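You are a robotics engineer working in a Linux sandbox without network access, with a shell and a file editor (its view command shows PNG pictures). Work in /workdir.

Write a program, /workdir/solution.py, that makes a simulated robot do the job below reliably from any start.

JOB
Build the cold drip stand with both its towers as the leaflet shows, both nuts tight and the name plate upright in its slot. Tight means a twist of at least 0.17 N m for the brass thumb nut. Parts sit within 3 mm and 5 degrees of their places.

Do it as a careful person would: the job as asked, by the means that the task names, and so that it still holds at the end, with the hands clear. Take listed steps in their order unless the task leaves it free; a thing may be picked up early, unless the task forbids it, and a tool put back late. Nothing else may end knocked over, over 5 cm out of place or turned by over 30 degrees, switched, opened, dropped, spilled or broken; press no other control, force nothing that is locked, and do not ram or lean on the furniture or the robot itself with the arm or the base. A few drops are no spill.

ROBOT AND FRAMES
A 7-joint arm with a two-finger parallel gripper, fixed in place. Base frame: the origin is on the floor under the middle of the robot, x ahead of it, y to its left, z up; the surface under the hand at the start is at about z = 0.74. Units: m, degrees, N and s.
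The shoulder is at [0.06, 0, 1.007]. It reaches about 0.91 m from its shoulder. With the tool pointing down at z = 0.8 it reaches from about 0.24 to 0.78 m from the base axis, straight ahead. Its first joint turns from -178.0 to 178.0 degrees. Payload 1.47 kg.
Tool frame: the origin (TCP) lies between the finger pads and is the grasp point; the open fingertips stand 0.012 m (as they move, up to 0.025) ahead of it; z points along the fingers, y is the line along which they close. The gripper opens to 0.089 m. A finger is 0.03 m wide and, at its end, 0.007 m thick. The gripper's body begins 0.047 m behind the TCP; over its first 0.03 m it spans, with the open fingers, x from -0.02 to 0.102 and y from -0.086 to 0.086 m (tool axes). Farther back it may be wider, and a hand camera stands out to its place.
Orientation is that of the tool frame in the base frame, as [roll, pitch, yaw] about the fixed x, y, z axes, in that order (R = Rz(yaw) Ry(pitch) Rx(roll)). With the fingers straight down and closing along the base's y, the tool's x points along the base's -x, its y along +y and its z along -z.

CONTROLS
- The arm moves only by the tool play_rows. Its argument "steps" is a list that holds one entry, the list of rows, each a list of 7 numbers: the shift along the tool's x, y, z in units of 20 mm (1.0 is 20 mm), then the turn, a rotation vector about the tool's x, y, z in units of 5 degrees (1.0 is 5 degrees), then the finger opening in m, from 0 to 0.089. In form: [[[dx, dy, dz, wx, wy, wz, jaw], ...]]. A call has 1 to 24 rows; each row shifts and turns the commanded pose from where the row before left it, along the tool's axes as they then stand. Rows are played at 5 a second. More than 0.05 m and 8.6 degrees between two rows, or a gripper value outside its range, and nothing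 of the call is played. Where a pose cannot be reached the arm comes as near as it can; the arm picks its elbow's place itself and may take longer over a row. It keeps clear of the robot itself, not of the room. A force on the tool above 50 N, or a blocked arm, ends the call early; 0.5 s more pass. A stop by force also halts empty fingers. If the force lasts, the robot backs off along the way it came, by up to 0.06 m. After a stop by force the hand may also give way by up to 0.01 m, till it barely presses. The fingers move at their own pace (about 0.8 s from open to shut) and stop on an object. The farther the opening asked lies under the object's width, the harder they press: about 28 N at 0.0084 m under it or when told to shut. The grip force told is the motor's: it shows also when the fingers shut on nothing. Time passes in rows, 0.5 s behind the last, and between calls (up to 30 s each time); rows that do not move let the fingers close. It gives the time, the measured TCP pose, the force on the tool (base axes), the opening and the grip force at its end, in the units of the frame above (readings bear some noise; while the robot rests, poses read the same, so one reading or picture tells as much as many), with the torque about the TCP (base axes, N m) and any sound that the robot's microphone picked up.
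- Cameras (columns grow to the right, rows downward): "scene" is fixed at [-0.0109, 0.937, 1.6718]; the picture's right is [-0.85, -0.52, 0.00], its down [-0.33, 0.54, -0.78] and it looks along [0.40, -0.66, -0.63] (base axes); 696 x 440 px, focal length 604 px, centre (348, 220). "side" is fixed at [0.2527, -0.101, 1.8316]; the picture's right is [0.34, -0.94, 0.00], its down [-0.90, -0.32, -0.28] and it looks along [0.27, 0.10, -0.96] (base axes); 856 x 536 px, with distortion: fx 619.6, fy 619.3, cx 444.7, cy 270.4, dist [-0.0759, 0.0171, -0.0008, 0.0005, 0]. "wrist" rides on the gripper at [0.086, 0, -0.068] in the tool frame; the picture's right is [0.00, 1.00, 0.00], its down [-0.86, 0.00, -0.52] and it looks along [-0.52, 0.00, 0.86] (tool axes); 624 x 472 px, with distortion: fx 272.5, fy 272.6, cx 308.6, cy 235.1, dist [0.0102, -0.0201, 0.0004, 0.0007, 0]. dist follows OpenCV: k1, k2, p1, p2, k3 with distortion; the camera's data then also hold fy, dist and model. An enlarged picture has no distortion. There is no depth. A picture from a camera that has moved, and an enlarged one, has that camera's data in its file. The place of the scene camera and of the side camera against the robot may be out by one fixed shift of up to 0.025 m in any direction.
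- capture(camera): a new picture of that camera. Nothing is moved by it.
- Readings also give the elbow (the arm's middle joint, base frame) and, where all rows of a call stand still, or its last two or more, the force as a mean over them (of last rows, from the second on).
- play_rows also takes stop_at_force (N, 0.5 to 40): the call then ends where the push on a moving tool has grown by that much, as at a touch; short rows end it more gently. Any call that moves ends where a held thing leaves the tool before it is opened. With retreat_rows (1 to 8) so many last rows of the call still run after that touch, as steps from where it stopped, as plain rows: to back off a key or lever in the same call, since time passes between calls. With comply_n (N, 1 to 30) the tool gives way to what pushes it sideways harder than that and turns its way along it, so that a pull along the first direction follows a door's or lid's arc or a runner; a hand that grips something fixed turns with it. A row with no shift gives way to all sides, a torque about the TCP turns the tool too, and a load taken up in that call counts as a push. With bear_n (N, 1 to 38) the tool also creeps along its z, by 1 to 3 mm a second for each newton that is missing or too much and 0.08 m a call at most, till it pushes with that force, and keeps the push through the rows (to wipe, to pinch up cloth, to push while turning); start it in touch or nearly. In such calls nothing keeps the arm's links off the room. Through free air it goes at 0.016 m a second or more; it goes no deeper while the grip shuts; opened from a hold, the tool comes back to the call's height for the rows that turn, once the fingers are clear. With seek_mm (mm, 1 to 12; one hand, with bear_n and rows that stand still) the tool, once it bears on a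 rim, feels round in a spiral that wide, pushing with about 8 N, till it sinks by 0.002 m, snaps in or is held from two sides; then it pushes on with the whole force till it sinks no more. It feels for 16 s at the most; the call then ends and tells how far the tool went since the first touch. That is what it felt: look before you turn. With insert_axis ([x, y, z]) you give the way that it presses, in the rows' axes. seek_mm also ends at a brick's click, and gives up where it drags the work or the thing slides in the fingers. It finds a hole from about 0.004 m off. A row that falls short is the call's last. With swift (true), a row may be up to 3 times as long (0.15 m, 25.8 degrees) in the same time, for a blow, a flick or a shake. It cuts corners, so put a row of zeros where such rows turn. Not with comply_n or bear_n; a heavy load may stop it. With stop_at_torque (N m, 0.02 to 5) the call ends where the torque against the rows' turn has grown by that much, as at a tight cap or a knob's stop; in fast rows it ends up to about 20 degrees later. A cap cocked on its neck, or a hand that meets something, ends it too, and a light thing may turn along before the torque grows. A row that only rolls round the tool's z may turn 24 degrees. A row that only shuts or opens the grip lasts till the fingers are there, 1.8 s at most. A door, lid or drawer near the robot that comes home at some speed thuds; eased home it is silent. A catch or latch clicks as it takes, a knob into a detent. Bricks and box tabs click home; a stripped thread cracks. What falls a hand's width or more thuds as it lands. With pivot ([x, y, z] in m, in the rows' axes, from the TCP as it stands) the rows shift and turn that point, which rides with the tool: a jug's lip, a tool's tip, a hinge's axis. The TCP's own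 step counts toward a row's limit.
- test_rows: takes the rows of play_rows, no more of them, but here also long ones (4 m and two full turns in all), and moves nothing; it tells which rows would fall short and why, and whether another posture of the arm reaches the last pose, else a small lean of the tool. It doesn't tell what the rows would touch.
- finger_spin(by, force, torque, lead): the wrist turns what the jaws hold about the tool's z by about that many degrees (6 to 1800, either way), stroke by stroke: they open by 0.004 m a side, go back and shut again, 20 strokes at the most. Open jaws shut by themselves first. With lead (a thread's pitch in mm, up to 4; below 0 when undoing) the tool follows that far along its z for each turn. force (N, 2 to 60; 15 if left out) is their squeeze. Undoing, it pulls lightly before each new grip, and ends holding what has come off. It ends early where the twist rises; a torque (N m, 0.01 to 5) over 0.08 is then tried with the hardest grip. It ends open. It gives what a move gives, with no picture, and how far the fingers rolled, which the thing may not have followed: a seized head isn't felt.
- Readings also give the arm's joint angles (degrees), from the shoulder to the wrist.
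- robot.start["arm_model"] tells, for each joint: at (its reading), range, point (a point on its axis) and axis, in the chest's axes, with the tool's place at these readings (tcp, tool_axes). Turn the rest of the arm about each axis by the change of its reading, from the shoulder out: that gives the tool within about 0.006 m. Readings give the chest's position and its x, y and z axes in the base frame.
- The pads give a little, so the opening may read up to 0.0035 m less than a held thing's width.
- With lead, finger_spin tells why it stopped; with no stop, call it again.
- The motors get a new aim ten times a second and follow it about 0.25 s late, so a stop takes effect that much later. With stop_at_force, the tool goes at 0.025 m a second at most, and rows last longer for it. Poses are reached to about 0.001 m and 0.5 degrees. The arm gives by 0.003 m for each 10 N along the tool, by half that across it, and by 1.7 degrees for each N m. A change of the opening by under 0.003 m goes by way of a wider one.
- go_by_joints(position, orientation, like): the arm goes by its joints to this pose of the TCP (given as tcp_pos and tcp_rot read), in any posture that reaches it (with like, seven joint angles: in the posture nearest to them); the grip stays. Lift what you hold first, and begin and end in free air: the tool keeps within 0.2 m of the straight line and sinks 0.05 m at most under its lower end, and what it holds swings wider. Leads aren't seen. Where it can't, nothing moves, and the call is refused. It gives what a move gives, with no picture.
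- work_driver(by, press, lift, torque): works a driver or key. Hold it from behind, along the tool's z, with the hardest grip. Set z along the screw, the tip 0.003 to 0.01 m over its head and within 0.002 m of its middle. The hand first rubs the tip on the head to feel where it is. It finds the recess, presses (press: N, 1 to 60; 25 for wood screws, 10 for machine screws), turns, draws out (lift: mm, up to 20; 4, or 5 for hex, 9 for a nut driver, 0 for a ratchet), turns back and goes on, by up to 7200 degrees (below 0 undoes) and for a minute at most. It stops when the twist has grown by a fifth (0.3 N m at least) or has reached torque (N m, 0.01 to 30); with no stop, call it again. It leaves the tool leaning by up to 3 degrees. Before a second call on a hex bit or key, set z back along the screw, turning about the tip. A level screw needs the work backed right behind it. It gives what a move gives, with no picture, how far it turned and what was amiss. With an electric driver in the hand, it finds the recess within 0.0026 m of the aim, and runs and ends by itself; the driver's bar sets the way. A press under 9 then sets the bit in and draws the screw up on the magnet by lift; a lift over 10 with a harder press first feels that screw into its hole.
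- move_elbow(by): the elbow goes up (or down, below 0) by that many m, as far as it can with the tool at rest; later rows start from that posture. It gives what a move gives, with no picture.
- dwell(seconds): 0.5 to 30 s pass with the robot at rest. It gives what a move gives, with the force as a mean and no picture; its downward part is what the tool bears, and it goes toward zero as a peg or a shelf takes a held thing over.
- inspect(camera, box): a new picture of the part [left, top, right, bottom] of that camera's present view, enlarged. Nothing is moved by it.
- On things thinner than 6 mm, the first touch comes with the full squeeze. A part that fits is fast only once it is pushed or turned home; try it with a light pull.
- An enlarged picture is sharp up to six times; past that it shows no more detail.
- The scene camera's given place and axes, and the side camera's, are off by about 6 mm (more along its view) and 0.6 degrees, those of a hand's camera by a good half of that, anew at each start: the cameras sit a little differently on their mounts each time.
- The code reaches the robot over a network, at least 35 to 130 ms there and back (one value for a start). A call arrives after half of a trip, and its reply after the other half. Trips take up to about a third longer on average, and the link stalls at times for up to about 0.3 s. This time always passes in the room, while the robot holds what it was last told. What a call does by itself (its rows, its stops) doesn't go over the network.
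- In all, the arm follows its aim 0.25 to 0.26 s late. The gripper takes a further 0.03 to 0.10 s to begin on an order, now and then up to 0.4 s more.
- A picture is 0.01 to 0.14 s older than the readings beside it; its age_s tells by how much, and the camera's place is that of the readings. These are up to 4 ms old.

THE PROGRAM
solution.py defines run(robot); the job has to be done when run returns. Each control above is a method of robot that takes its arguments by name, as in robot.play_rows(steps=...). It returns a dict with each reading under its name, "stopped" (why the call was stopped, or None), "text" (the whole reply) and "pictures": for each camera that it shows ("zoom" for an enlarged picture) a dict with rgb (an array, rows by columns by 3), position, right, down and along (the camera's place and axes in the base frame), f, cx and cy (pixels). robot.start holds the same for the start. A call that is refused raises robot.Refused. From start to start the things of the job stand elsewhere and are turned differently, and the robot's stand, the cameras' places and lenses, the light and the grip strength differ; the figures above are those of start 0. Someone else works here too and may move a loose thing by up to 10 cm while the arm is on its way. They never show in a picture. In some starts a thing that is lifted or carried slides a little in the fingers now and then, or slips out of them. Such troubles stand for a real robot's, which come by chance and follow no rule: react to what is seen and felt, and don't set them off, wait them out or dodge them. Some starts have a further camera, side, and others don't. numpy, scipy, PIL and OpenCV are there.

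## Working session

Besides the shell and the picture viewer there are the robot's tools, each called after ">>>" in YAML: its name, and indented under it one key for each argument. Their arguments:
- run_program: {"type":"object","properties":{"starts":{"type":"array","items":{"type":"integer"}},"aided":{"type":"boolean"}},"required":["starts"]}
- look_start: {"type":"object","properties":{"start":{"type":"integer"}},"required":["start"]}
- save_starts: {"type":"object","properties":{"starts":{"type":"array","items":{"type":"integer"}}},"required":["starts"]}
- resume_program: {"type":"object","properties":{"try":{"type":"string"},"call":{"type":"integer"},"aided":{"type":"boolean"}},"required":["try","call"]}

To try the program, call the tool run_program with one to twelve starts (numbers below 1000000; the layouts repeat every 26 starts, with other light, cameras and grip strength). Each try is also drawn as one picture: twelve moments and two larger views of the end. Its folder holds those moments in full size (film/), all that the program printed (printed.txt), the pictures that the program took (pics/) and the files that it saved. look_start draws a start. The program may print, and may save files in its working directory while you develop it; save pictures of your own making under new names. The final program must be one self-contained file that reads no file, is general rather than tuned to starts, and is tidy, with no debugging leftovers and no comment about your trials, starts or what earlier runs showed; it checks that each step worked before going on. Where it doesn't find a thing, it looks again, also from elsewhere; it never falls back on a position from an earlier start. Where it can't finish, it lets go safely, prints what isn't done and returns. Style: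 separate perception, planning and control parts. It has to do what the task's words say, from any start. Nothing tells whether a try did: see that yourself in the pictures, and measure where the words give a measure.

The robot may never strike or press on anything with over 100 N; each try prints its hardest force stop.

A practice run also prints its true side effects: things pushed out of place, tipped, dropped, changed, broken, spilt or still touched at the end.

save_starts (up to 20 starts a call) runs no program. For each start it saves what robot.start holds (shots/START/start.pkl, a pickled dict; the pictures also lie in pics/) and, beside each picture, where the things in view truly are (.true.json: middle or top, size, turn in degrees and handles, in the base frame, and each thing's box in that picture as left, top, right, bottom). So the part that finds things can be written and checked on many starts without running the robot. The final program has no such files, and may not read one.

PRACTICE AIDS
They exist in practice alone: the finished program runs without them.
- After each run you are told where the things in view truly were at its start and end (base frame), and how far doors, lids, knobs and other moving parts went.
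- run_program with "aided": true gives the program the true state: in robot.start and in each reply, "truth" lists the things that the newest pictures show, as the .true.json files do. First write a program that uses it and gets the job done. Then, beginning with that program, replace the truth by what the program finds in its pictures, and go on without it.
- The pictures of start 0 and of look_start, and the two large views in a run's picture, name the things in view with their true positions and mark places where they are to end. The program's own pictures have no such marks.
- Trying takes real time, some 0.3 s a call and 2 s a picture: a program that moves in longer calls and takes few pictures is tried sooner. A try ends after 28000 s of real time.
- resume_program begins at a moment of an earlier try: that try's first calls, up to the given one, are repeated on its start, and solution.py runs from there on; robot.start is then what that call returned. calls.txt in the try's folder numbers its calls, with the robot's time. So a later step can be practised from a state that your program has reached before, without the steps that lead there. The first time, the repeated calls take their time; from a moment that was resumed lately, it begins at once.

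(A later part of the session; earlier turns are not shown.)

>>> run_program:
  starts: [104,105,106,107,108,109,110,111,112,113,114,119]

```text
start 104: the program ran to its end; ended at 1253 s after 557 calls; force stops 0; side effects: none; picture: runs/024_start104/film.png
truly, at the start (base frame, m): amber carafe middle [0.526, 0.249, 0.777], turned 93.0 degrees; wooden column middle [0.36, 0.401, 0.788], turned -54.0 degrees; clear brew glass middle [0.472, 0.342, 0.774], turned -94.0 degrees; steel filter basket middle [0.646, 0.209, 0.762], turned 23.0 degrees; white spreader disc middle [0.67, 0.357, 0.748], turned 82.0 degrees; black drip valve middle [0.49, 0.459, 0.754], turned -98.0 degrees; blue water tank middle [0.286, 0.305, 0.769], turned -129.0 degrees; wooden tank lid middle [0.677, 0.452, 0.752], turned 40.0 degrees; amber carafe middle [0.72, -0.318, 0.777], turned -60.0 degrees; wooden column middle [0.614, 0.102, 0.788], turned 71.0 degrees; clear brew glass middle [0.522, -0.197, 0.774], turned -138.0 degrees; steel filter basket middle [0.37, -0.404, 0.762], turned -166.0 degrees; white spreader disc middle [0.536, -0.292, 0.748], turned -97.0 degrees; black drip valve middle [0.413, -0.2, 0.754], turned -94.0 degrees; blue water tank middle [0.576, -0.436, 0.769], turned -118.0 degrees; wooden tank lid middle [0.403, -0.294, 0.752], turned -18.0 degrees
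truly, at the end (base frame, m): amber carafe middle [0.517, 0.063, 0.801], turned -115.0 degrees; wooden column middle [0.517, -0.088, 0.812], turned -113.0 degrees; clear brew glass middle [0.518, -0.023, 0.886], turned -124.0 degrees; steel filter basket middle [0.518, 0.064, 0.906], turned 4.0 degrees; white spreader disc middle [0.518, 0.063, 0.916], turned 51.0 degrees; black drip valve middle [0.518, -0.023, 0.935], turned -137.0 degrees; blue water tank middle [0.518, 0.063, 0.971], turned 171.0 degrees; wooden tank lid middle [0.517, -0.023, 1.005], turned 91.0 degrees; amber carafe middle [0.517, -0.023, 0.801], turned 61.0 degrees; wooden column middle [0.517, 0.129, 0.812], turned 68.0 degrees; clear brew glass middle [0.517, 0.064, 0.886], turned -169.0 degrees; steel filter basket middle [0.519, -0.023, 0.906], turned -105.0 degrees; white spreader disc middle [0.519, -0.023, 0.916], turned -56.0 degrees; black drip valve middle [0.518, 0.063, 0.935], turned -84.0 degrees; blue water tank middle [0.518, -0.022, 0.971], turned -67.0 degrees; wooden tank lid middle [0.518, 0.063, 1.005], turned 25.0 degrees
Looking again: the carafe isn't where it was.
Looking again: the thumb nut isn't where it was.
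Looking again: the spreader disc slipped out of the fingers.
Looking again: the tank lid slipped out of the fingers.
The stand is built.

start 105: the program ran to its end; ended at 1047 s after 505 calls; force stops 0; side effects: none; picture: runs/024_start105/film.png
truly, at the start (base frame, m): amber carafe middle [0.471, 0.584, 0.777], turned -70.0 degrees; wooden column middle [0.37, 0.368, 0.788], turned -58.0 degrees; clear brew glass middle [0.481, 0.264, 0.774], turned -56.0 degrees; steel filter basket middle [0.287, 0.362, 0.762], turned 163.0 degrees; white spreader disc middle [0.558, 0.422, 0.748], turned 23.0 degrees; black drip valve middle [0.455, 0.36, 0.754], turned -171.0 degrees; blue water tank middle [0.695, 0.494, 0.769], turned -5.0 degrees; wooden tank lid middle [0.636, 0.247, 0.752], turned 86.0 degrees; amber carafe middle [0.718, -0.217, 0.777], turned 133.0 degrees; wooden column middle [0.395, -0.042, 0.788], turned -50.0 degrees; clear brew glass middle [0.64, -0.326, 0.774], turned -97.0 degrees; steel filter basket middle [0.587, -0.147, 0.762], turned 33.0 degrees; white spreader disc middle [0.307, -0.264, 0.748], turned -59.0 degrees; black drip valve middle [0.289, -0.097, 0.754], turned 160.0 degrees; blue water tank middle [0.472, -0.42, 0.769], turned -92.0 degrees; wooden tank lid middle [0.563, -0.254, 0.752], turned 176.0 degrees
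truly, at the end (base frame, m): amber carafe middle [0.517, 0.027, 0.801], turned -30.0 degrees; wooden column middle [0.517, 0.178, 0.812], turned -111.0 degrees; clear brew glass middle [0.517, 0.113, 0.886], turned -56.0 degrees; steel filter basket middle [0.518, 0.027, 0.906], turned 123.0 degrees; white spreader disc middle [0.519, 0.113, 0.916], turned -11.0 degrees; black drip valve middle [0.518, 0.112, 0.935], turned 148.0 degrees; blue water tank middle [0.517, 0.027, 0.971], turned 45.0 degrees; wooden tank lid middle [0.517, 0.113, 1.005], turned 65.0 degrees; amber carafe middle [0.517, 0.112, 0.801], turned 132.0 degrees; wooden column middle [0.517, -0.037, 0.812], turned -22.0 degrees; clear brew glass middle [0.518, 0.027, 0.886], turned -56.0 degrees; steel filter basket middle [0.518, 0.113, 0.906], turned 54.0 degrees; white spreader disc middle [0.518, 0.026, 0.916], turned 11.0 degrees; black drip valve middle [0.518, 0.026, 0.935], turned -159.0 degrees; blue water tank middle [0.518, 0.113, 0.971], turned -39.0 degrees; wooden tank lid middle [0.517, 0.027, 1.005], turned -144.0 degrees
The stand is built.

start 106: the program ran to its end; ended at 1004 s after 475 calls; force stops 0; side effects: none; picture: runs/024_start106/film.png
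truly, at the start (base frame, m): amber carafe middle [0.159, 0.426, 0.777], turned 153.0 degrees; wooden column middle [0.353, 0.772, 0.788], turned 90.0 degrees; clear brew glass middle [0.276, 0.824, 0.774], turned -16.0 degrees; steel filter basket middle [0.108, 0.538, 0.762], turned 20.0 degrees; white spreader disc middle [0.019, 0.634, 0.748], turned -92.0 degrees; black drip valve middle [0.231, 0.569, 0.754], turned -1.0 degrees; blue water tank middle [0.101, 0.703, 0.769], turned 100.0 degrees; wooden tank lid middle [0.376, 0.59, 0.752], turned -123.0 degrees; amber carafe middle [0.61, 0.335, 0.777], turned 0.0 degrees; wooden column middle [0.456, 0.181, 0.788], turned -55.0 degrees; clear brew glass middle [0.376, 0.255, 0.774], turned -146.0 degrees; steel filter basket middle [0.74, 0.04, 0.762], turned -21.0 degrees; white spreader disc middle [0.508, 0.005, 0.748], turned -74.0 degrees; black drip valve middle [0.631, 0.105, 0.754], turned 20.0 degrees; blue water tank middle [0.48, 0.101, 0.769], turned -141.0 degrees; wooden tank lid middle [0.783, 0.288, 0.752], turned 34.0 degrees
truly, at the end (base frame, m): amber carafe middle [0.357, 0.445, 0.801], turned 132.0 degrees; wooden column middle [0.463, 0.338, 0.812], turned 24.0 degrees; clear brew glass middle [0.417, 0.385, 0.886], turned 43.0 degrees; steel filter basket middle [0.357, 0.446, 0.906], turned -20.0 degrees; white spreader disc middle [0.357, 0.447, 0.916], turned -146.0 degrees; black drip valve middle [0.357, 0.446, 0.935], turned -31.0 degrees; blue water tank middle [0.356, 0.446, 0.971], turned 60.0 degrees; wooden tank lid middle [0.356, 0.446, 1.005], turned -133.0 degrees; amber carafe middle [0.417, 0.385, 0.801], turned -150.0 degrees; wooden column middle [0.31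, 0.491, 0.812], turned -22.0 degrees; clear brew glass middle [0.357, 0.446, 0.886], turned 154.0 degrees; steel filter basket middle [0.418, 0.386, 0.906], turned 29.0 degrees; white spreader disc middle [0.418, 0.386, 0.916], turned -12.0 degrees; black drip valve middle [0.417, 0.385, 0.935], turned 70.0 degrees; blue water tank middle [0.417, 0.385, 0.971], turned -101.0 degrees; wooden tank lid middle [0.418, 0.385, 1.005], turned 144.0 degrees
The stand is built.

start 107: the program ran to its end; ended at 941 s after 442 calls; force stops 0; side effects: none; picture: runs/024_start107/film.png
truly, at the start (base frame, m): amber carafe middle [0.253, 0.382, 0.777], turned 116.0 degrees; wooden column middle [0.452, 0.516, 0.788], turned 149.0 degrees; clear brew glass middle [0.366, 0.555, 0.774], turned -108.0 degrees; steel filter basket middle [0.172, 0.436, 0.762], turned 31.0 degrees; white spreader disc middle [0.501, 0.457, 0.748], turned 45.0 degrees; black drip valve middle [0.062, 0.604, 0.754], turned 9.0 degrees; blue water tank middle [0.201, 0.545, 0.769], turned 47.0 degrees; wooden tank lid middle [0.353, 0.721, 0.752], turned 35.0 degrees; amber carafe middle [0.618, 0.17, 0.777], turned -31.0 degrees; wooden column middle [0.605, 0.353, 0.788], turned -33.0 degrees; clear brew glass middle [0.894, 0.234, 0.774], turned 161.0 degrees; steel filter basket middle [0.667, 0.07, 0.762], turned 32.0 degrees; white spreader disc middle [0.347, 0.266, 0.748], turned -4.0 degrees; black drip valve middle [0.465, 0.055, 0.754], turned 48.0 degrees; blue water tank middle [0.723, 0.148, 0.769], turned 46.0 degrees; wooden tank lid middle [0.611, -0.037, 0.752], turned -163.0 degrees
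truly, at the end (base frame, m): amber carafe middle [0.463, 0.34, 0.801], turned -94.0 degrees; wooden column middle [0.416, 0.385, 0.812], turned 128.0 degrees; clear brew glass middle [0.462, 0.34, 0.886], turned -48.0 degrees; steel filter basket middle [0.463, 0.34, 0.906], turned -9.0 degrees; white spreader disc middle [0.463, 0.34, 0.916], turned 45.0 degrees; black drip valve middle [0.524, 0.279, 0.935], turned -40.0 degrees; blue water tank middle [0.523, 0.278, 0.971], turned 7.0 degrees; wooden tank lid middle [0.524, 0.278, 1.005], turned -74.0 degrees; amber carafe middle [0.524, 0.278, 0.801], turned -170.0 degrees; wooden column middle [0.569, 0.232, 0.812], turned -23.0 degrees; clear brew glass middle [0.524, 0.279, 0.886], turned -179.0 degrees; steel filter basket middle [0.524, 0.279, 0.906], turned 62.0 degrees; white spreader disc middle [0.524, 0.278, 0.916], turned -6.0 degrees; black drip valve middle [0.463, 0.339, 0.935], turned 68.0 degrees; blue water tank middle [0.463, 0.34, 0.971], turned 67.0 degrees; wooden tank lid middle [0.462, 0.339, 1.005], turned -133.0 degrees
The stand is built.

start 108: the program ran to its end; ended at 921 s after 409 calls; force stops 0; side effects: none; picture: runs/024_start108/film.png
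truly, at the start (base frame, m): amber carafe middle [0.286, 0.654, 0.777], turned -145.0 degrees; wooden column middle [0.133, 0.673, 0.788], turned 31.0 degrees; clear brew glass middle [0.433, 0.514, 0.774], turned -6.0 degrees; steel filter basket middle [0.2, 0.472, 0.762], turned -140.0 degrees; white spreader disc middle [0.143, 0.563, 0.748], turned 161.0 degrees; black drip valve middle [-0.042, 0.553, 0.754], turned 38.0 degrees; blue water tank middle [0.064, 0.484, 0.769], turned 38.0 degrees; wooden tank lid middle [0.133, 0.384, 0.752], turned 66.0 degrees; amber carafe middle [0.576, 0.372, 0.777], turned 140.0 degrees; wooden column middle [0.424, 0.175, 0.788], turned 116.0 degrees; clear brew glass middle [0.669, 0.227, 0.774], turned 46.0 degrees; steel filter basket middle [0.438, 0.046, 0.762], turned 125.0 degrees; white spreader disc middle [0.694, 0.014, 0.748], turned -35.0 degrees; black drip valve middle [0.571, 0.122, 0.754], turned -158.0 degrees; blue water tank middle [0.729, 0.308, 0.769], turned 55.0 degrees; wooden tank lid middle [0.742, 0.161, 0.752], turned 151.0 degrees
truly, at the end (base frame, m): amber carafe middle [0.453, 0.349, 0.801], turned 14.0 degrees; wooden column middle [0.498, 0.303, 0.812], turned 0.0 degrees; clear brew glass middle [0.391, 0.41, 0.886], turned 54.0 degrees; steel filter basket middle [0.393, 0.411, 0.906], turned -170.0 degrees; white spreader disc middle [0.392, 0.411, 0.916], turned 124.0 degrees; black drip valve middle [0.453, 0.349, 0.935], turned -12.0 degrees; blue water tank middle [0.392, 0.41, 0.971], turned -12.0 degrees; wooden tank lid middle [0.392, 0.41, 1.005], turned 27.0 degrees; amber carafe middle [0.392, 0.41, 0.801], turned -21.0 degrees; wooden column middle [0.346, 0.456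, 0.812], turned 136.0 degrees; clear brew glass middle [0.452, 0.349, 0.886], turned 76.0 degrees; steel filter basket middle [0.453, 0.349, 0.906], turned 165.0 degrees; white spreader disc middle [0.453, 0.349, 0.916], turned 12.0 degrees; black drip valve middle [0.393, 0.41, 0.935], turned -127.0 degrees; blue water tank middle [0.453, 0.349, 0.971], turned -15.0 degrees; wooden tank lid middle [0.452, 0.349, 1.005], turned -169.0 degrees
The stand is built.

start 109: the program ran to its end; ended at 1100 s after 504 calls; force stops 0; side effects: none; picture: runs/024_start109/film.png
truly, at the start (base frame, m): amber carafe middle [0.348, 0.423, 0.777], turned -127.0 degrees; wooden column middle [0.212, 0.595, 0.788], turned -125.0 degrees; clear brew glass middle [0.179, 0.503, 0.774], turned -174.0 degrees; steel filter basket middle [0.303, 0.553, 0.762], turned -86.0 degrees; white spreader disc middle [0.273, 0.39, 0.748], turned -153.0 degrees; black drip valve middle [0.338, 0.678, 0.754], turned -116.0 degrees; blue water tank middle [0.515, 0.553, 0.769], turned -32.0 degrees; wooden tank lid middle [0.403, 0.521, 0.752], turned 140.0 degrees; amber carafe middle [0.765, 0.312, 0.777], turned 101.0 degrees; wooden column middle [0.473, 0.215, 0.788], turned -66.0 degrees; clear brew glass middle [0.797, 0.079, 0.774], turned 137.0 degrees; steel filter basket middle [0.389, 0.274, 0.762], turned -83.0 degrees; white spreader disc middle [0.575, 0.12, 0.748], turned -78.0 degrees; black drip valve middle [0.471, 0.1, 0.754], turned 107.0 degrees; blue water tank middle [0.674, 0.191, 0.769], turned -150.0 degrees; wooden tank lid middle [0.781, -0.033, 0.752], turned -41.0 degrees
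truly, at the end (base frame, m): amber carafe middle [0.498, 0.375, 0.801], turned 33.0 degrees; wooden column middle [0.605, 0.268, 0.812], turned -157.0 degrees; clear brew glass middle [0.498, 0.375, 0.886], turned -144.0 degrees; steel filter basket middle [0.559, 0.314, 0.906], turned -125.0 degrees; white spreader disc middle [0.499, 0.376, 0.916], turned 175.0 degrees; black drip valve middle [0.559, 0.314, 0.935], turned -76.0 degrees; blue water tank middle [0.498, 0.375, 0.971], turned -42.0 degrees; wooden tank lid middle [0.497, 0.375, 1.005], turned 110.0 degrees; amber carafe middle [0.559, 0.314, 0.801], turned -148.0 degrees; wooden column middle [0.452, 0.421, 0.812], turned -67.0 degrees; clear brew glass middle [0.558, 0.315, 0.886], turned 88.0 degrees; steel filter basket middle [0.498, 0.376, 0.906], turned -93.0 degrees; white spreader disc middle [0.559, 0.315, 0.916], turned -50.0 degrees; black drip valve middle [0.498, 0.376, 0.935], turned 127.0 degrees; blue water tank middle [0.559, 0.314, 0.971], turned -150.0 degrees; wooden tank lid middle [0.559, 0.315, 1.005], turned -80.0 degrees
The stand is built.

start 110: the program ran to its end; ended at 973 s after 449 calls; force stops 0; side effects: none; picture: runs/024_start110/film.png
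truly, at the start (base frame, m): amber carafe middle [0.28, 0.561, 0.777], turned 135.0 degrees; wooden column middle [0.195, 0.332, 0.788], turned -177.0 degrees; clear brew glass middle [0.309, 0.676, 0.774], turned -94.0 degrees; steel filter basket middle [0.275, 0.448, 0.762], turned -135.0 degrees; white spreader disc middle [0.1, 0.389, 0.748], turned -13.0 degrees; black drip valve middle [0.158, 0.651, 0.754], turned -155.0 degrees; blue water tank middle [0.19, 0.49, 0.769], turned -10.0 degrees; wooden tank lid middle [0.437, 0.532, 0.752], turned 119.0 degrees; amber carafe middle [0.659, 0.165, 0.777], turned 49.0 degrees; wooden column middle [0.733, -0.027, 0.788], turned -133.0 degrees; clear brew glass middle [0.725, 0.086, 0.774], turned 133.0 degrees; steel filter basket middle [0.505, 0.081, 0.762], turned 136.0 degrees; white spreader disc middle [0.413, 0.061, 0.748], turned -53.0 degrees; black drip valve middle [0.694, 0.274, 0.754], turned 59.0 degrees; blue water tank middle [0.651, -0.015, 0.769], turned -127.0 degrees; wooden tank lid middle [0.594, 0.061, 0.752], turned -39.0 degrees
truly, at the end (base frame, m): amber carafe middle [0.428, 0.374, 0.801], turned -75.0 degrees; wooden column middle [0.381, 0.42, 0.812], turned 157.0 degrees; clear brew glass middle [0.488, 0.313, 0.886], turned 155.0 degrees; steel filter basket middle [0.428, 0.375, 0.906], turned -125.0 degrees; white spreader disc middle [0.489, 0.315, 0.916], turned -56.0 degrees; black drip valve middle [0.488, 0.315, 0.935], turned 165.0 degrees; blue water tank middle [0.427, 0.375, 0.971], turned -50.0 degrees; wooden tank lid middle [0.427, 0.374, 1.005], turned 98.0 degrees; amber carafe middle [0.487, 0.314, 0.801], turned -101.0 degrees; wooden column middle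 [0.534, 0.268, 0.812], turned -83.0 degrees; clear brew glass middle [0.428, 0.375, 0.886], turned 82.0 degrees; steel filter basket middle [0.488, 0.314, 0.906], turned 176.0 degrees; white spreader disc middle [0.429, 0.375, 0.916], turned -23.0 degrees; black drip valve middle [0.428, 0.375, 0.935], turned 69.0 degrees; blue water tank middle [0.487, 0.315, 0.971], turned -78.0 degrees; wooden tank lid middle [0.487, 0.314, 1.005], turned 1.0 degrees
The stand is built.

start 111: the program ran to its end; ended at 1316 s after 588 calls; force stops 0; side effects: none; picture: runs/024_start111/film.png
truly, at the start (base frame, m): amber carafe middle [0.452, 0.549, 0.777], turned 65.0 degrees; wooden column middle [0.184, 0.438, 0.788], turned 127.0 degrees; clear brew glass middle [0.054, 0.505, 0.774], turned 147.0 degrees; steel filter basket middle [0.191, 0.794, 0.762], turned 88.0 degrees; white spreader disc middle [0.258, 0.576, 0.748], turned -69.0 degrees; black drip valve middle [0.241, 0.38, 0.754], turned 36.0 degrees; blue water tank middle [0.157, 0.601, 0.769], turned -96.0 degrees; wooden tank lid middle [0.086, 0.72, 0.752], turned -135.0 degrees; amber carafe middle [0.633, 0.393, 0.777], turned -68.0 degrees; wooden column middle [0.766, 0.18, 0.788], turned 66.0 degrees; clear brew glass middle [0.681, 0.196, 0.774], turned 66.0 degrees; steel filter basket middle [0.552, 0.218, 0.762], turned 121.0 degrees; white spreader disc middle [0.578, 0.318, 0.748], turned 127.0 degrees; black drip valve middle [0.387, 0.128, 0.754], turned 76.0 degrees; blue water tank middle [0.791, 0.36, 0.769], turned -31.0 degrees; wooden tank lid middle [0.543, 0.012, 0.752], turned 79.0 degrees
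truly, at the end (base frame, m): amber carafe middle [0.357, 0.445, 0.801], turned -119.0 degrees; wooden column middle [0.311, 0.491, 0.812], turned 113.0 degrees; clear brew glass middle [0.357, 0.445, 0.886], turned 37.0 degrees; steel filter basket middle [0.416, 0.385, 0.906], turned 144.0 degrees; white spreader disc middle [0.356, 0.446, 0.916], turned -81.0 degrees; black drip valve middle [0.356, 0.446, 0.935], turned -28.0 degrees; blue water tank middle [0.356, 0.446, 0.971], turned -125.0 degrees; wooden tank lid middle [0.417, 0.384, 1.005], turned 95.0 degrees; amber carafe middle [0.416, 0.384, 0.801], turned 132.0 degrees; wooden column middle [0.463, 0.338, 0.812], turned 7.0 degrees; clear brew glass middle [0.417, 0.385, 0.886], turned 106.0 degrees; steel filter basket middle [0.357, 0.446, 0.906], turned 141.0 degrees; white spreader disc middle [0.417, 0.385, 0.916], turned 138.0 degrees; black drip valve middle [0.416, 0.385, 0.935], turned 116.0 degrees; blue water tank middle [0.416, 0.384, 0.971], turned 79.0 degrees; wooden tank lid middle [0.356, 0.445, 1.005], turned 128.0 degrees
Looking again: the water tank isn't where it was.
Looking again: the water tank slipped out of the fingers.
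The stand is built.

start 112: the program ran to its end; ended at 1083 s after 505 calls; force stops 0; side effects: none; picture: runs/024_start112/film.png
truly, at the start (base frame, m): amber carafe middle [0.12, 0.386, 0.777], turned -95.0 degrees; wooden column middle [0.155, 0.471, 0.788], turned -27.0 degrees; clear brew glass middle [0.121, 0.708, 0.774], turned 31.0 degrees; steel filter basket middle [0.371, 0.568, 0.762], turned -59.0 degrees; white spreader disc middle [0.242, 0.579, 0.748], turned -150.0 degrees; black drip valve middle [0.121, 0.539, 0.754], turned 71.0 degrees; blue water tank middle [0.322, 0.664, 0.769], turned -101.0 degrees; wooden tank lid middle [0.338, 0.783, 0.752], turned 11.0 degrees; amber carafe middle [0.569, 0.405, 0.777], turned 47.0 degrees; wooden column middle [0.751, 0.362, 0.788], turned -164.0 degrees; clear brew glass middle [0.684, 0.193, 0.774], turned -77.0 degrees; steel filter basket middle [0.489, 0.478, 0.762], turned -111.0 degrees; white spreader disc middle [0.746, 0.275, 0.748], turned 80.0 degrees; black drip valve middle [0.539, 0.059, 0.754], turned -25.0 degrees; blue water tank middle [0.62, 0.273, 0.769], turned 53.0 degrees; wooden tank lid middle [0.468, 0.147, 0.752], turned -174.0 degrees
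truly, at the end (base frame, m): amber carafe middle [0.453, 0.349, 0.801], turned 15.0 degrees; wooden column middle [0.346, 0.456, 0.812], turned -67.0 degrees; clear brew glass middle [0.453, 0.349, 0.886], turned -100.0 degrees; steel filter basket middle [0.453, 0.35, 0.906], turned -149.0 degrees; white spreader disc middle [0.392, 0.41, 0.916], turned 179.0 degrees; black drip valve middle [0.392, 0.411, 0.935], turned 32.0 degrees; blue water tank middle [0.452, 0.35, 0.971], turned 149.0 degrees; wooden tank lid middle [0.452, 0.35, 1.005], turned 72.0 degrees; amber carafe middle [0.392, 0.41, 0.801], turned -123.0 degrees; wooden column middle [0.498, 0.303, 0.812], turned -114.0 degrees; clear brew glass middle [0.392, 0.411, 0.886], turned -127.0 degrees; steel filter basket middle [0.392, 0.411, 0.906], turned -162.0 degrees; white spreader disc middle [0.455, 0.35, 0.916], turned -169.0 degrees; black drip valve middle [0.453, 0.35, 0.935], turned 15.0 degrees; blue water tank middle [0.391, 0.41, 0.971], turned 38.0 degrees; wooden tank lid middle [0.391, 0.41, 1.005], turned -154.0 degrees
Looking again: the water tank isn't where it was.
The stand is built.

start 113: the program ran to its end; ended at 1064 s after 499 calls; force stops 0; side effects: none; picture: runs/024_start113/film.png
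truly, at the start (base frame, m): amber carafe middle [0.726, -0.13, 0.777], turned 49.0 degrees; wooden column middle [0.762, -0.26, 0.788], turned 33.0 degrees; clear brew glass middle [0.574, 0.08, 0.774], turned 65.0 degrees; steel filter basket middle [0.66, 0.123, 0.762], turned 151.0 degrees; white spreader disc middle [0.581, -0.386, 0.748], turned -115.0 degrees; black drip valve middle [0.855, 0.024, 0.754], turned 165.0 degrees; blue water tank middle [0.868, -0.244, 0.769], turned -162.0 degrees; wooden tank lid middle [0.629, -0.154, 0.752], turned 49.0 degrees; amber carafe middle [0.291, -0.687, 0.777], turned 137.0 degrees; wooden column middle [0.285, -0.329, 0.788], turned -35.0 degrees; clear brew glass middle [0.217, -0.477, 0.774], turned 169.0 degrees; steel filter basket middle [0.644, -0.315, 0.762], turned -59.0 degrees; white spreader disc middle [0.39, -0.575, 0.748], turned 110.0 degrees; black drip valve middle [0.164, -0.362, 0.754], turned 0.0 degrees; blue water tank middle [0.342, -0.487, 0.769], turned 144.0 degrees; wooden tank lid middle [0.487, -0.456, 0.752], turned 37.0 degrees
truly, at the end (base frame, m): amber carafe middle [0.516, -0.286, 0.801], turned -151.0 degrees; wooden column middle [0.409, -0.392, 0.812], turned -68.0 degrees; clear brew glass middle [0.456, -0.346, 0.886], turned 29.0 degrees; steel filter basket middle [0.455, -0.346, 0.906], turned 112.0 degrees; white spreader disc middle [0.516, -0.286, 0.916], turned -116.0 degrees; black drip valve middle [0.455, -0.346, 0.935], turned -154.0 degrees; blue water tank middle [0.455, -0.345, 0.971], turned -103.0 degrees; wooden tank lid middle [0.516, -0.285, 1.005], turned 6.0 degrees; amber carafe middle [0.455, -0.346, 0.801], turned -102.0 degrees; wooden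 column middle [0.562, -0.239, 0.812], turned -22.0 degrees; clear brew glass middle [0.517, -0.285, 0.886], turned -81.0 degrees; steel filter basket middle [0.517, -0.286, 0.906], turned -109.0 degrees; white spreader disc middle [0.455, -0.346, 0.916], turned 79.0 degrees; black drip valve middle [0.516, -0.286, 0.935], turned 30.0 degrees; blue water tank middle [0.516, -0.285, 0.971], turned -176.0 degrees; wooden tank lid middle [0.455, -0.345, 1.005], turned 51.0 degrees
Looking again: the tank lid slipped out of the fingers.
The stand is built.

start 114: the program ran to its end; ended at 1165 s after 535 calls; force stops 0; side effects: none; picture: runs/024_start114/film.png
truly, at the start (base frame, m): amber carafe middle [0.655, 0.368, 0.777], turned -38.0 degrees; wooden column middle [0.559, 0.215, 0.788], turned -130.0 degrees; clear brew glass middle [0.535, 0.318, 0.774], turned -83.0 degrees; steel filter basket middle [0.493, 0.436, 0.762], turned -124.0 degrees; white spreader disc middle [0.352, 0.408, 0.748], turned 15.0 degrees; black drip valve middle [0.468, 0.563, 0.754], turned -54.0 degrees; blue water tank middle [0.367, 0.5, 0.769], turned 21.0 degrees; wooden tank lid middle [0.427, 0.302, 0.752], turned 8.0 degrees; amber carafe middle [0.626, -0.345, 0.777], turned -64.0 degrees; wooden column middle [0.533, -0.068, 0.788], turned 60.0 degrees; clear brew glass middle [0.644, -0.231, 0.774], turned 90.0 degrees; steel filter basket middle [0.417, -0.14, 0.762], turned 77.0 degrees; white spreader disc middle [0.529, -0.221, 0.748], turned -117.0 degrees; black drip valve middle [0.282, -0.025, 0.754], turned -89.0 degrees; blue water tank middle [0.324, -0.2, 0.769], turned 82.0 degrees; wooden tank lid middle [0.57, 0.015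, 0.752], turned 105.0 degrees
truly, at the end (base frame, m): amber carafe middle [0.467, 0.163, 0.801], turned 128.0 degrees; wooden column middle [0.467, 0.228, 0.812], turned -141.0 degrees; clear brew glass middle [0.467, 0.164, 0.886], turned -135.0 degrees; steel filter basket middle [0.468, 0.164, 0.906], turned -154.0 degrees; white spreader disc middle [0.467, 0.164, 0.916], turned -7.0 degrees; black drip valve middle [0.467, 0.163, 0.935], turned -94.0 degrees; blue water tank middle [0.467, 0.164, 0.971], turned -33.0 degrees; wooden tank lid middle [0.467, 0.164, 1.005], turned -32.0 degrees; amber carafe middle [0.468, 0.077, 0.801], turned 166.0 degrees; wooden column middle [0.467, 0.013, 0.812], turned 100.0 degrees; clear brew glass middle [0.467, 0.078, 0.886], turned 160.0 degrees; steel filter basket middle [0.468, 0.078, 0.906], turned 117.0 degrees; white spreader disc middle [0.468, 0.078, 0.916], turned -68.0 degrees; black drip valve middle [0.468, 0.078, 0.935], turned -59.0 degrees; blue water tank middle [0.467, 0.078, 0.971], turned 146.0 degrees; wooden tank lid middle [0.467, 0.077, 1.005], turned 120.0 degrees
Looking again: the brew glass isn't where it was.
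Looking again: the brew glass slipped out of the fingers.
The stand is built.

start 119: the program ran to its end; ended at 1395 s after 612 calls; force stops 0; side effects: none; picture: runs/024_start119/film.png
truly, at the start (base frame, m): amber carafe middle [0.025, 0.549, 0.777], turned -56.0 degrees; wooden column middle [0.365, 0.608, 0.788], turned 51.0 degrees; clear brew glass middle [0.259, 0.446, 0.774], turned 135.0 degrees; steel filter basket middle [0.259, 0.705, 0.762], turned -146.0 degrees; white spreader disc middle [0.235, 0.234, 0.748], turned -161.0 degrees; black drip valve middle [0.121, 0.514, 0.754], turned 20.0 degrees; blue water tank middle [0.486, 0.48, 0.769], turned -149.0 degrees; wooden tank lid middle [0.152, 0.394, 0.752], turned -100.0 degrees; amber carafe middle [0.698, 0.202, 0.777], turned -147.0 degrees; wooden column middle [0.786, 0.063, 0.788], turned -173.0 degrees; clear brew glass middle [0.92, 0.045, 0.774], turned -155.0 degrees; steel filter basket middle [0.523, 0.095, 0.762], turned 49.0 degrees; white spreader disc middle [0.442, 0.038, 0.748], turned -121.0 degrees; black drip valve middle [0.574, -0.094, 0.754], turned -76.0 degrees; blue water tank middle [0.726, 0.02, 0.769], turned -23.0 degrees; wooden tank lid middle [0.632, 0.062, 0.752], turned 136.0 degrees
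truly, at the end (base frame, m): amber carafe middle [0.523, 0.279, 0.801], turned 73.0 degrees; wooden column middle [0.417, 0.385, 0.812], turned 23.0 degrees; clear brew glass middle [0.463, 0.339, 0.886], turned 171.0 degrees; steel filter basket middle [0.524, 0.28, 0.906], turned 177.0 degrees; white spreader disc middle [0.462, 0.34, 0.916], turned 178.0 degrees; black drip valve middle [0.462, 0.339, 0.935], turned -30.0 degrees; blue water tank middle [0.462, 0.34, 0.971], turned -145.0 degrees; wooden tank lid middle [0.462, 0.34, 1.005], turned -151.0 degrees; amber carafe middle [0.462, 0.339, 0.801], turned -127.0 degrees; wooden column middle [0.569, 0.232, 0.812], turned -113.0 degrees; clear brew glass middle [0.523, 0.278, 0.886], turned 154.0 degrees; steel filter basket middle [0.463, 0.339, 0.906], turned 69.0 degrees; white spreader disc middle [0.523, 0.28, 0.916], turned -92.0 degrees; black drip valve middle [0.523, 0.279, 0.935], turned -25.0 degrees; blue water tank middle [0.523, 0.279, 0.971], turned 17.0 degrees; wooden tank lid middle [0.523, 0.278, 1.005], turned 166.0 degrees
Looking again: the column slipped out of the fingers.
Looking again: the filter basket slipped out of the fingers.
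Looking again: the water tank slipped out of the fingers.
The stand is built.
```

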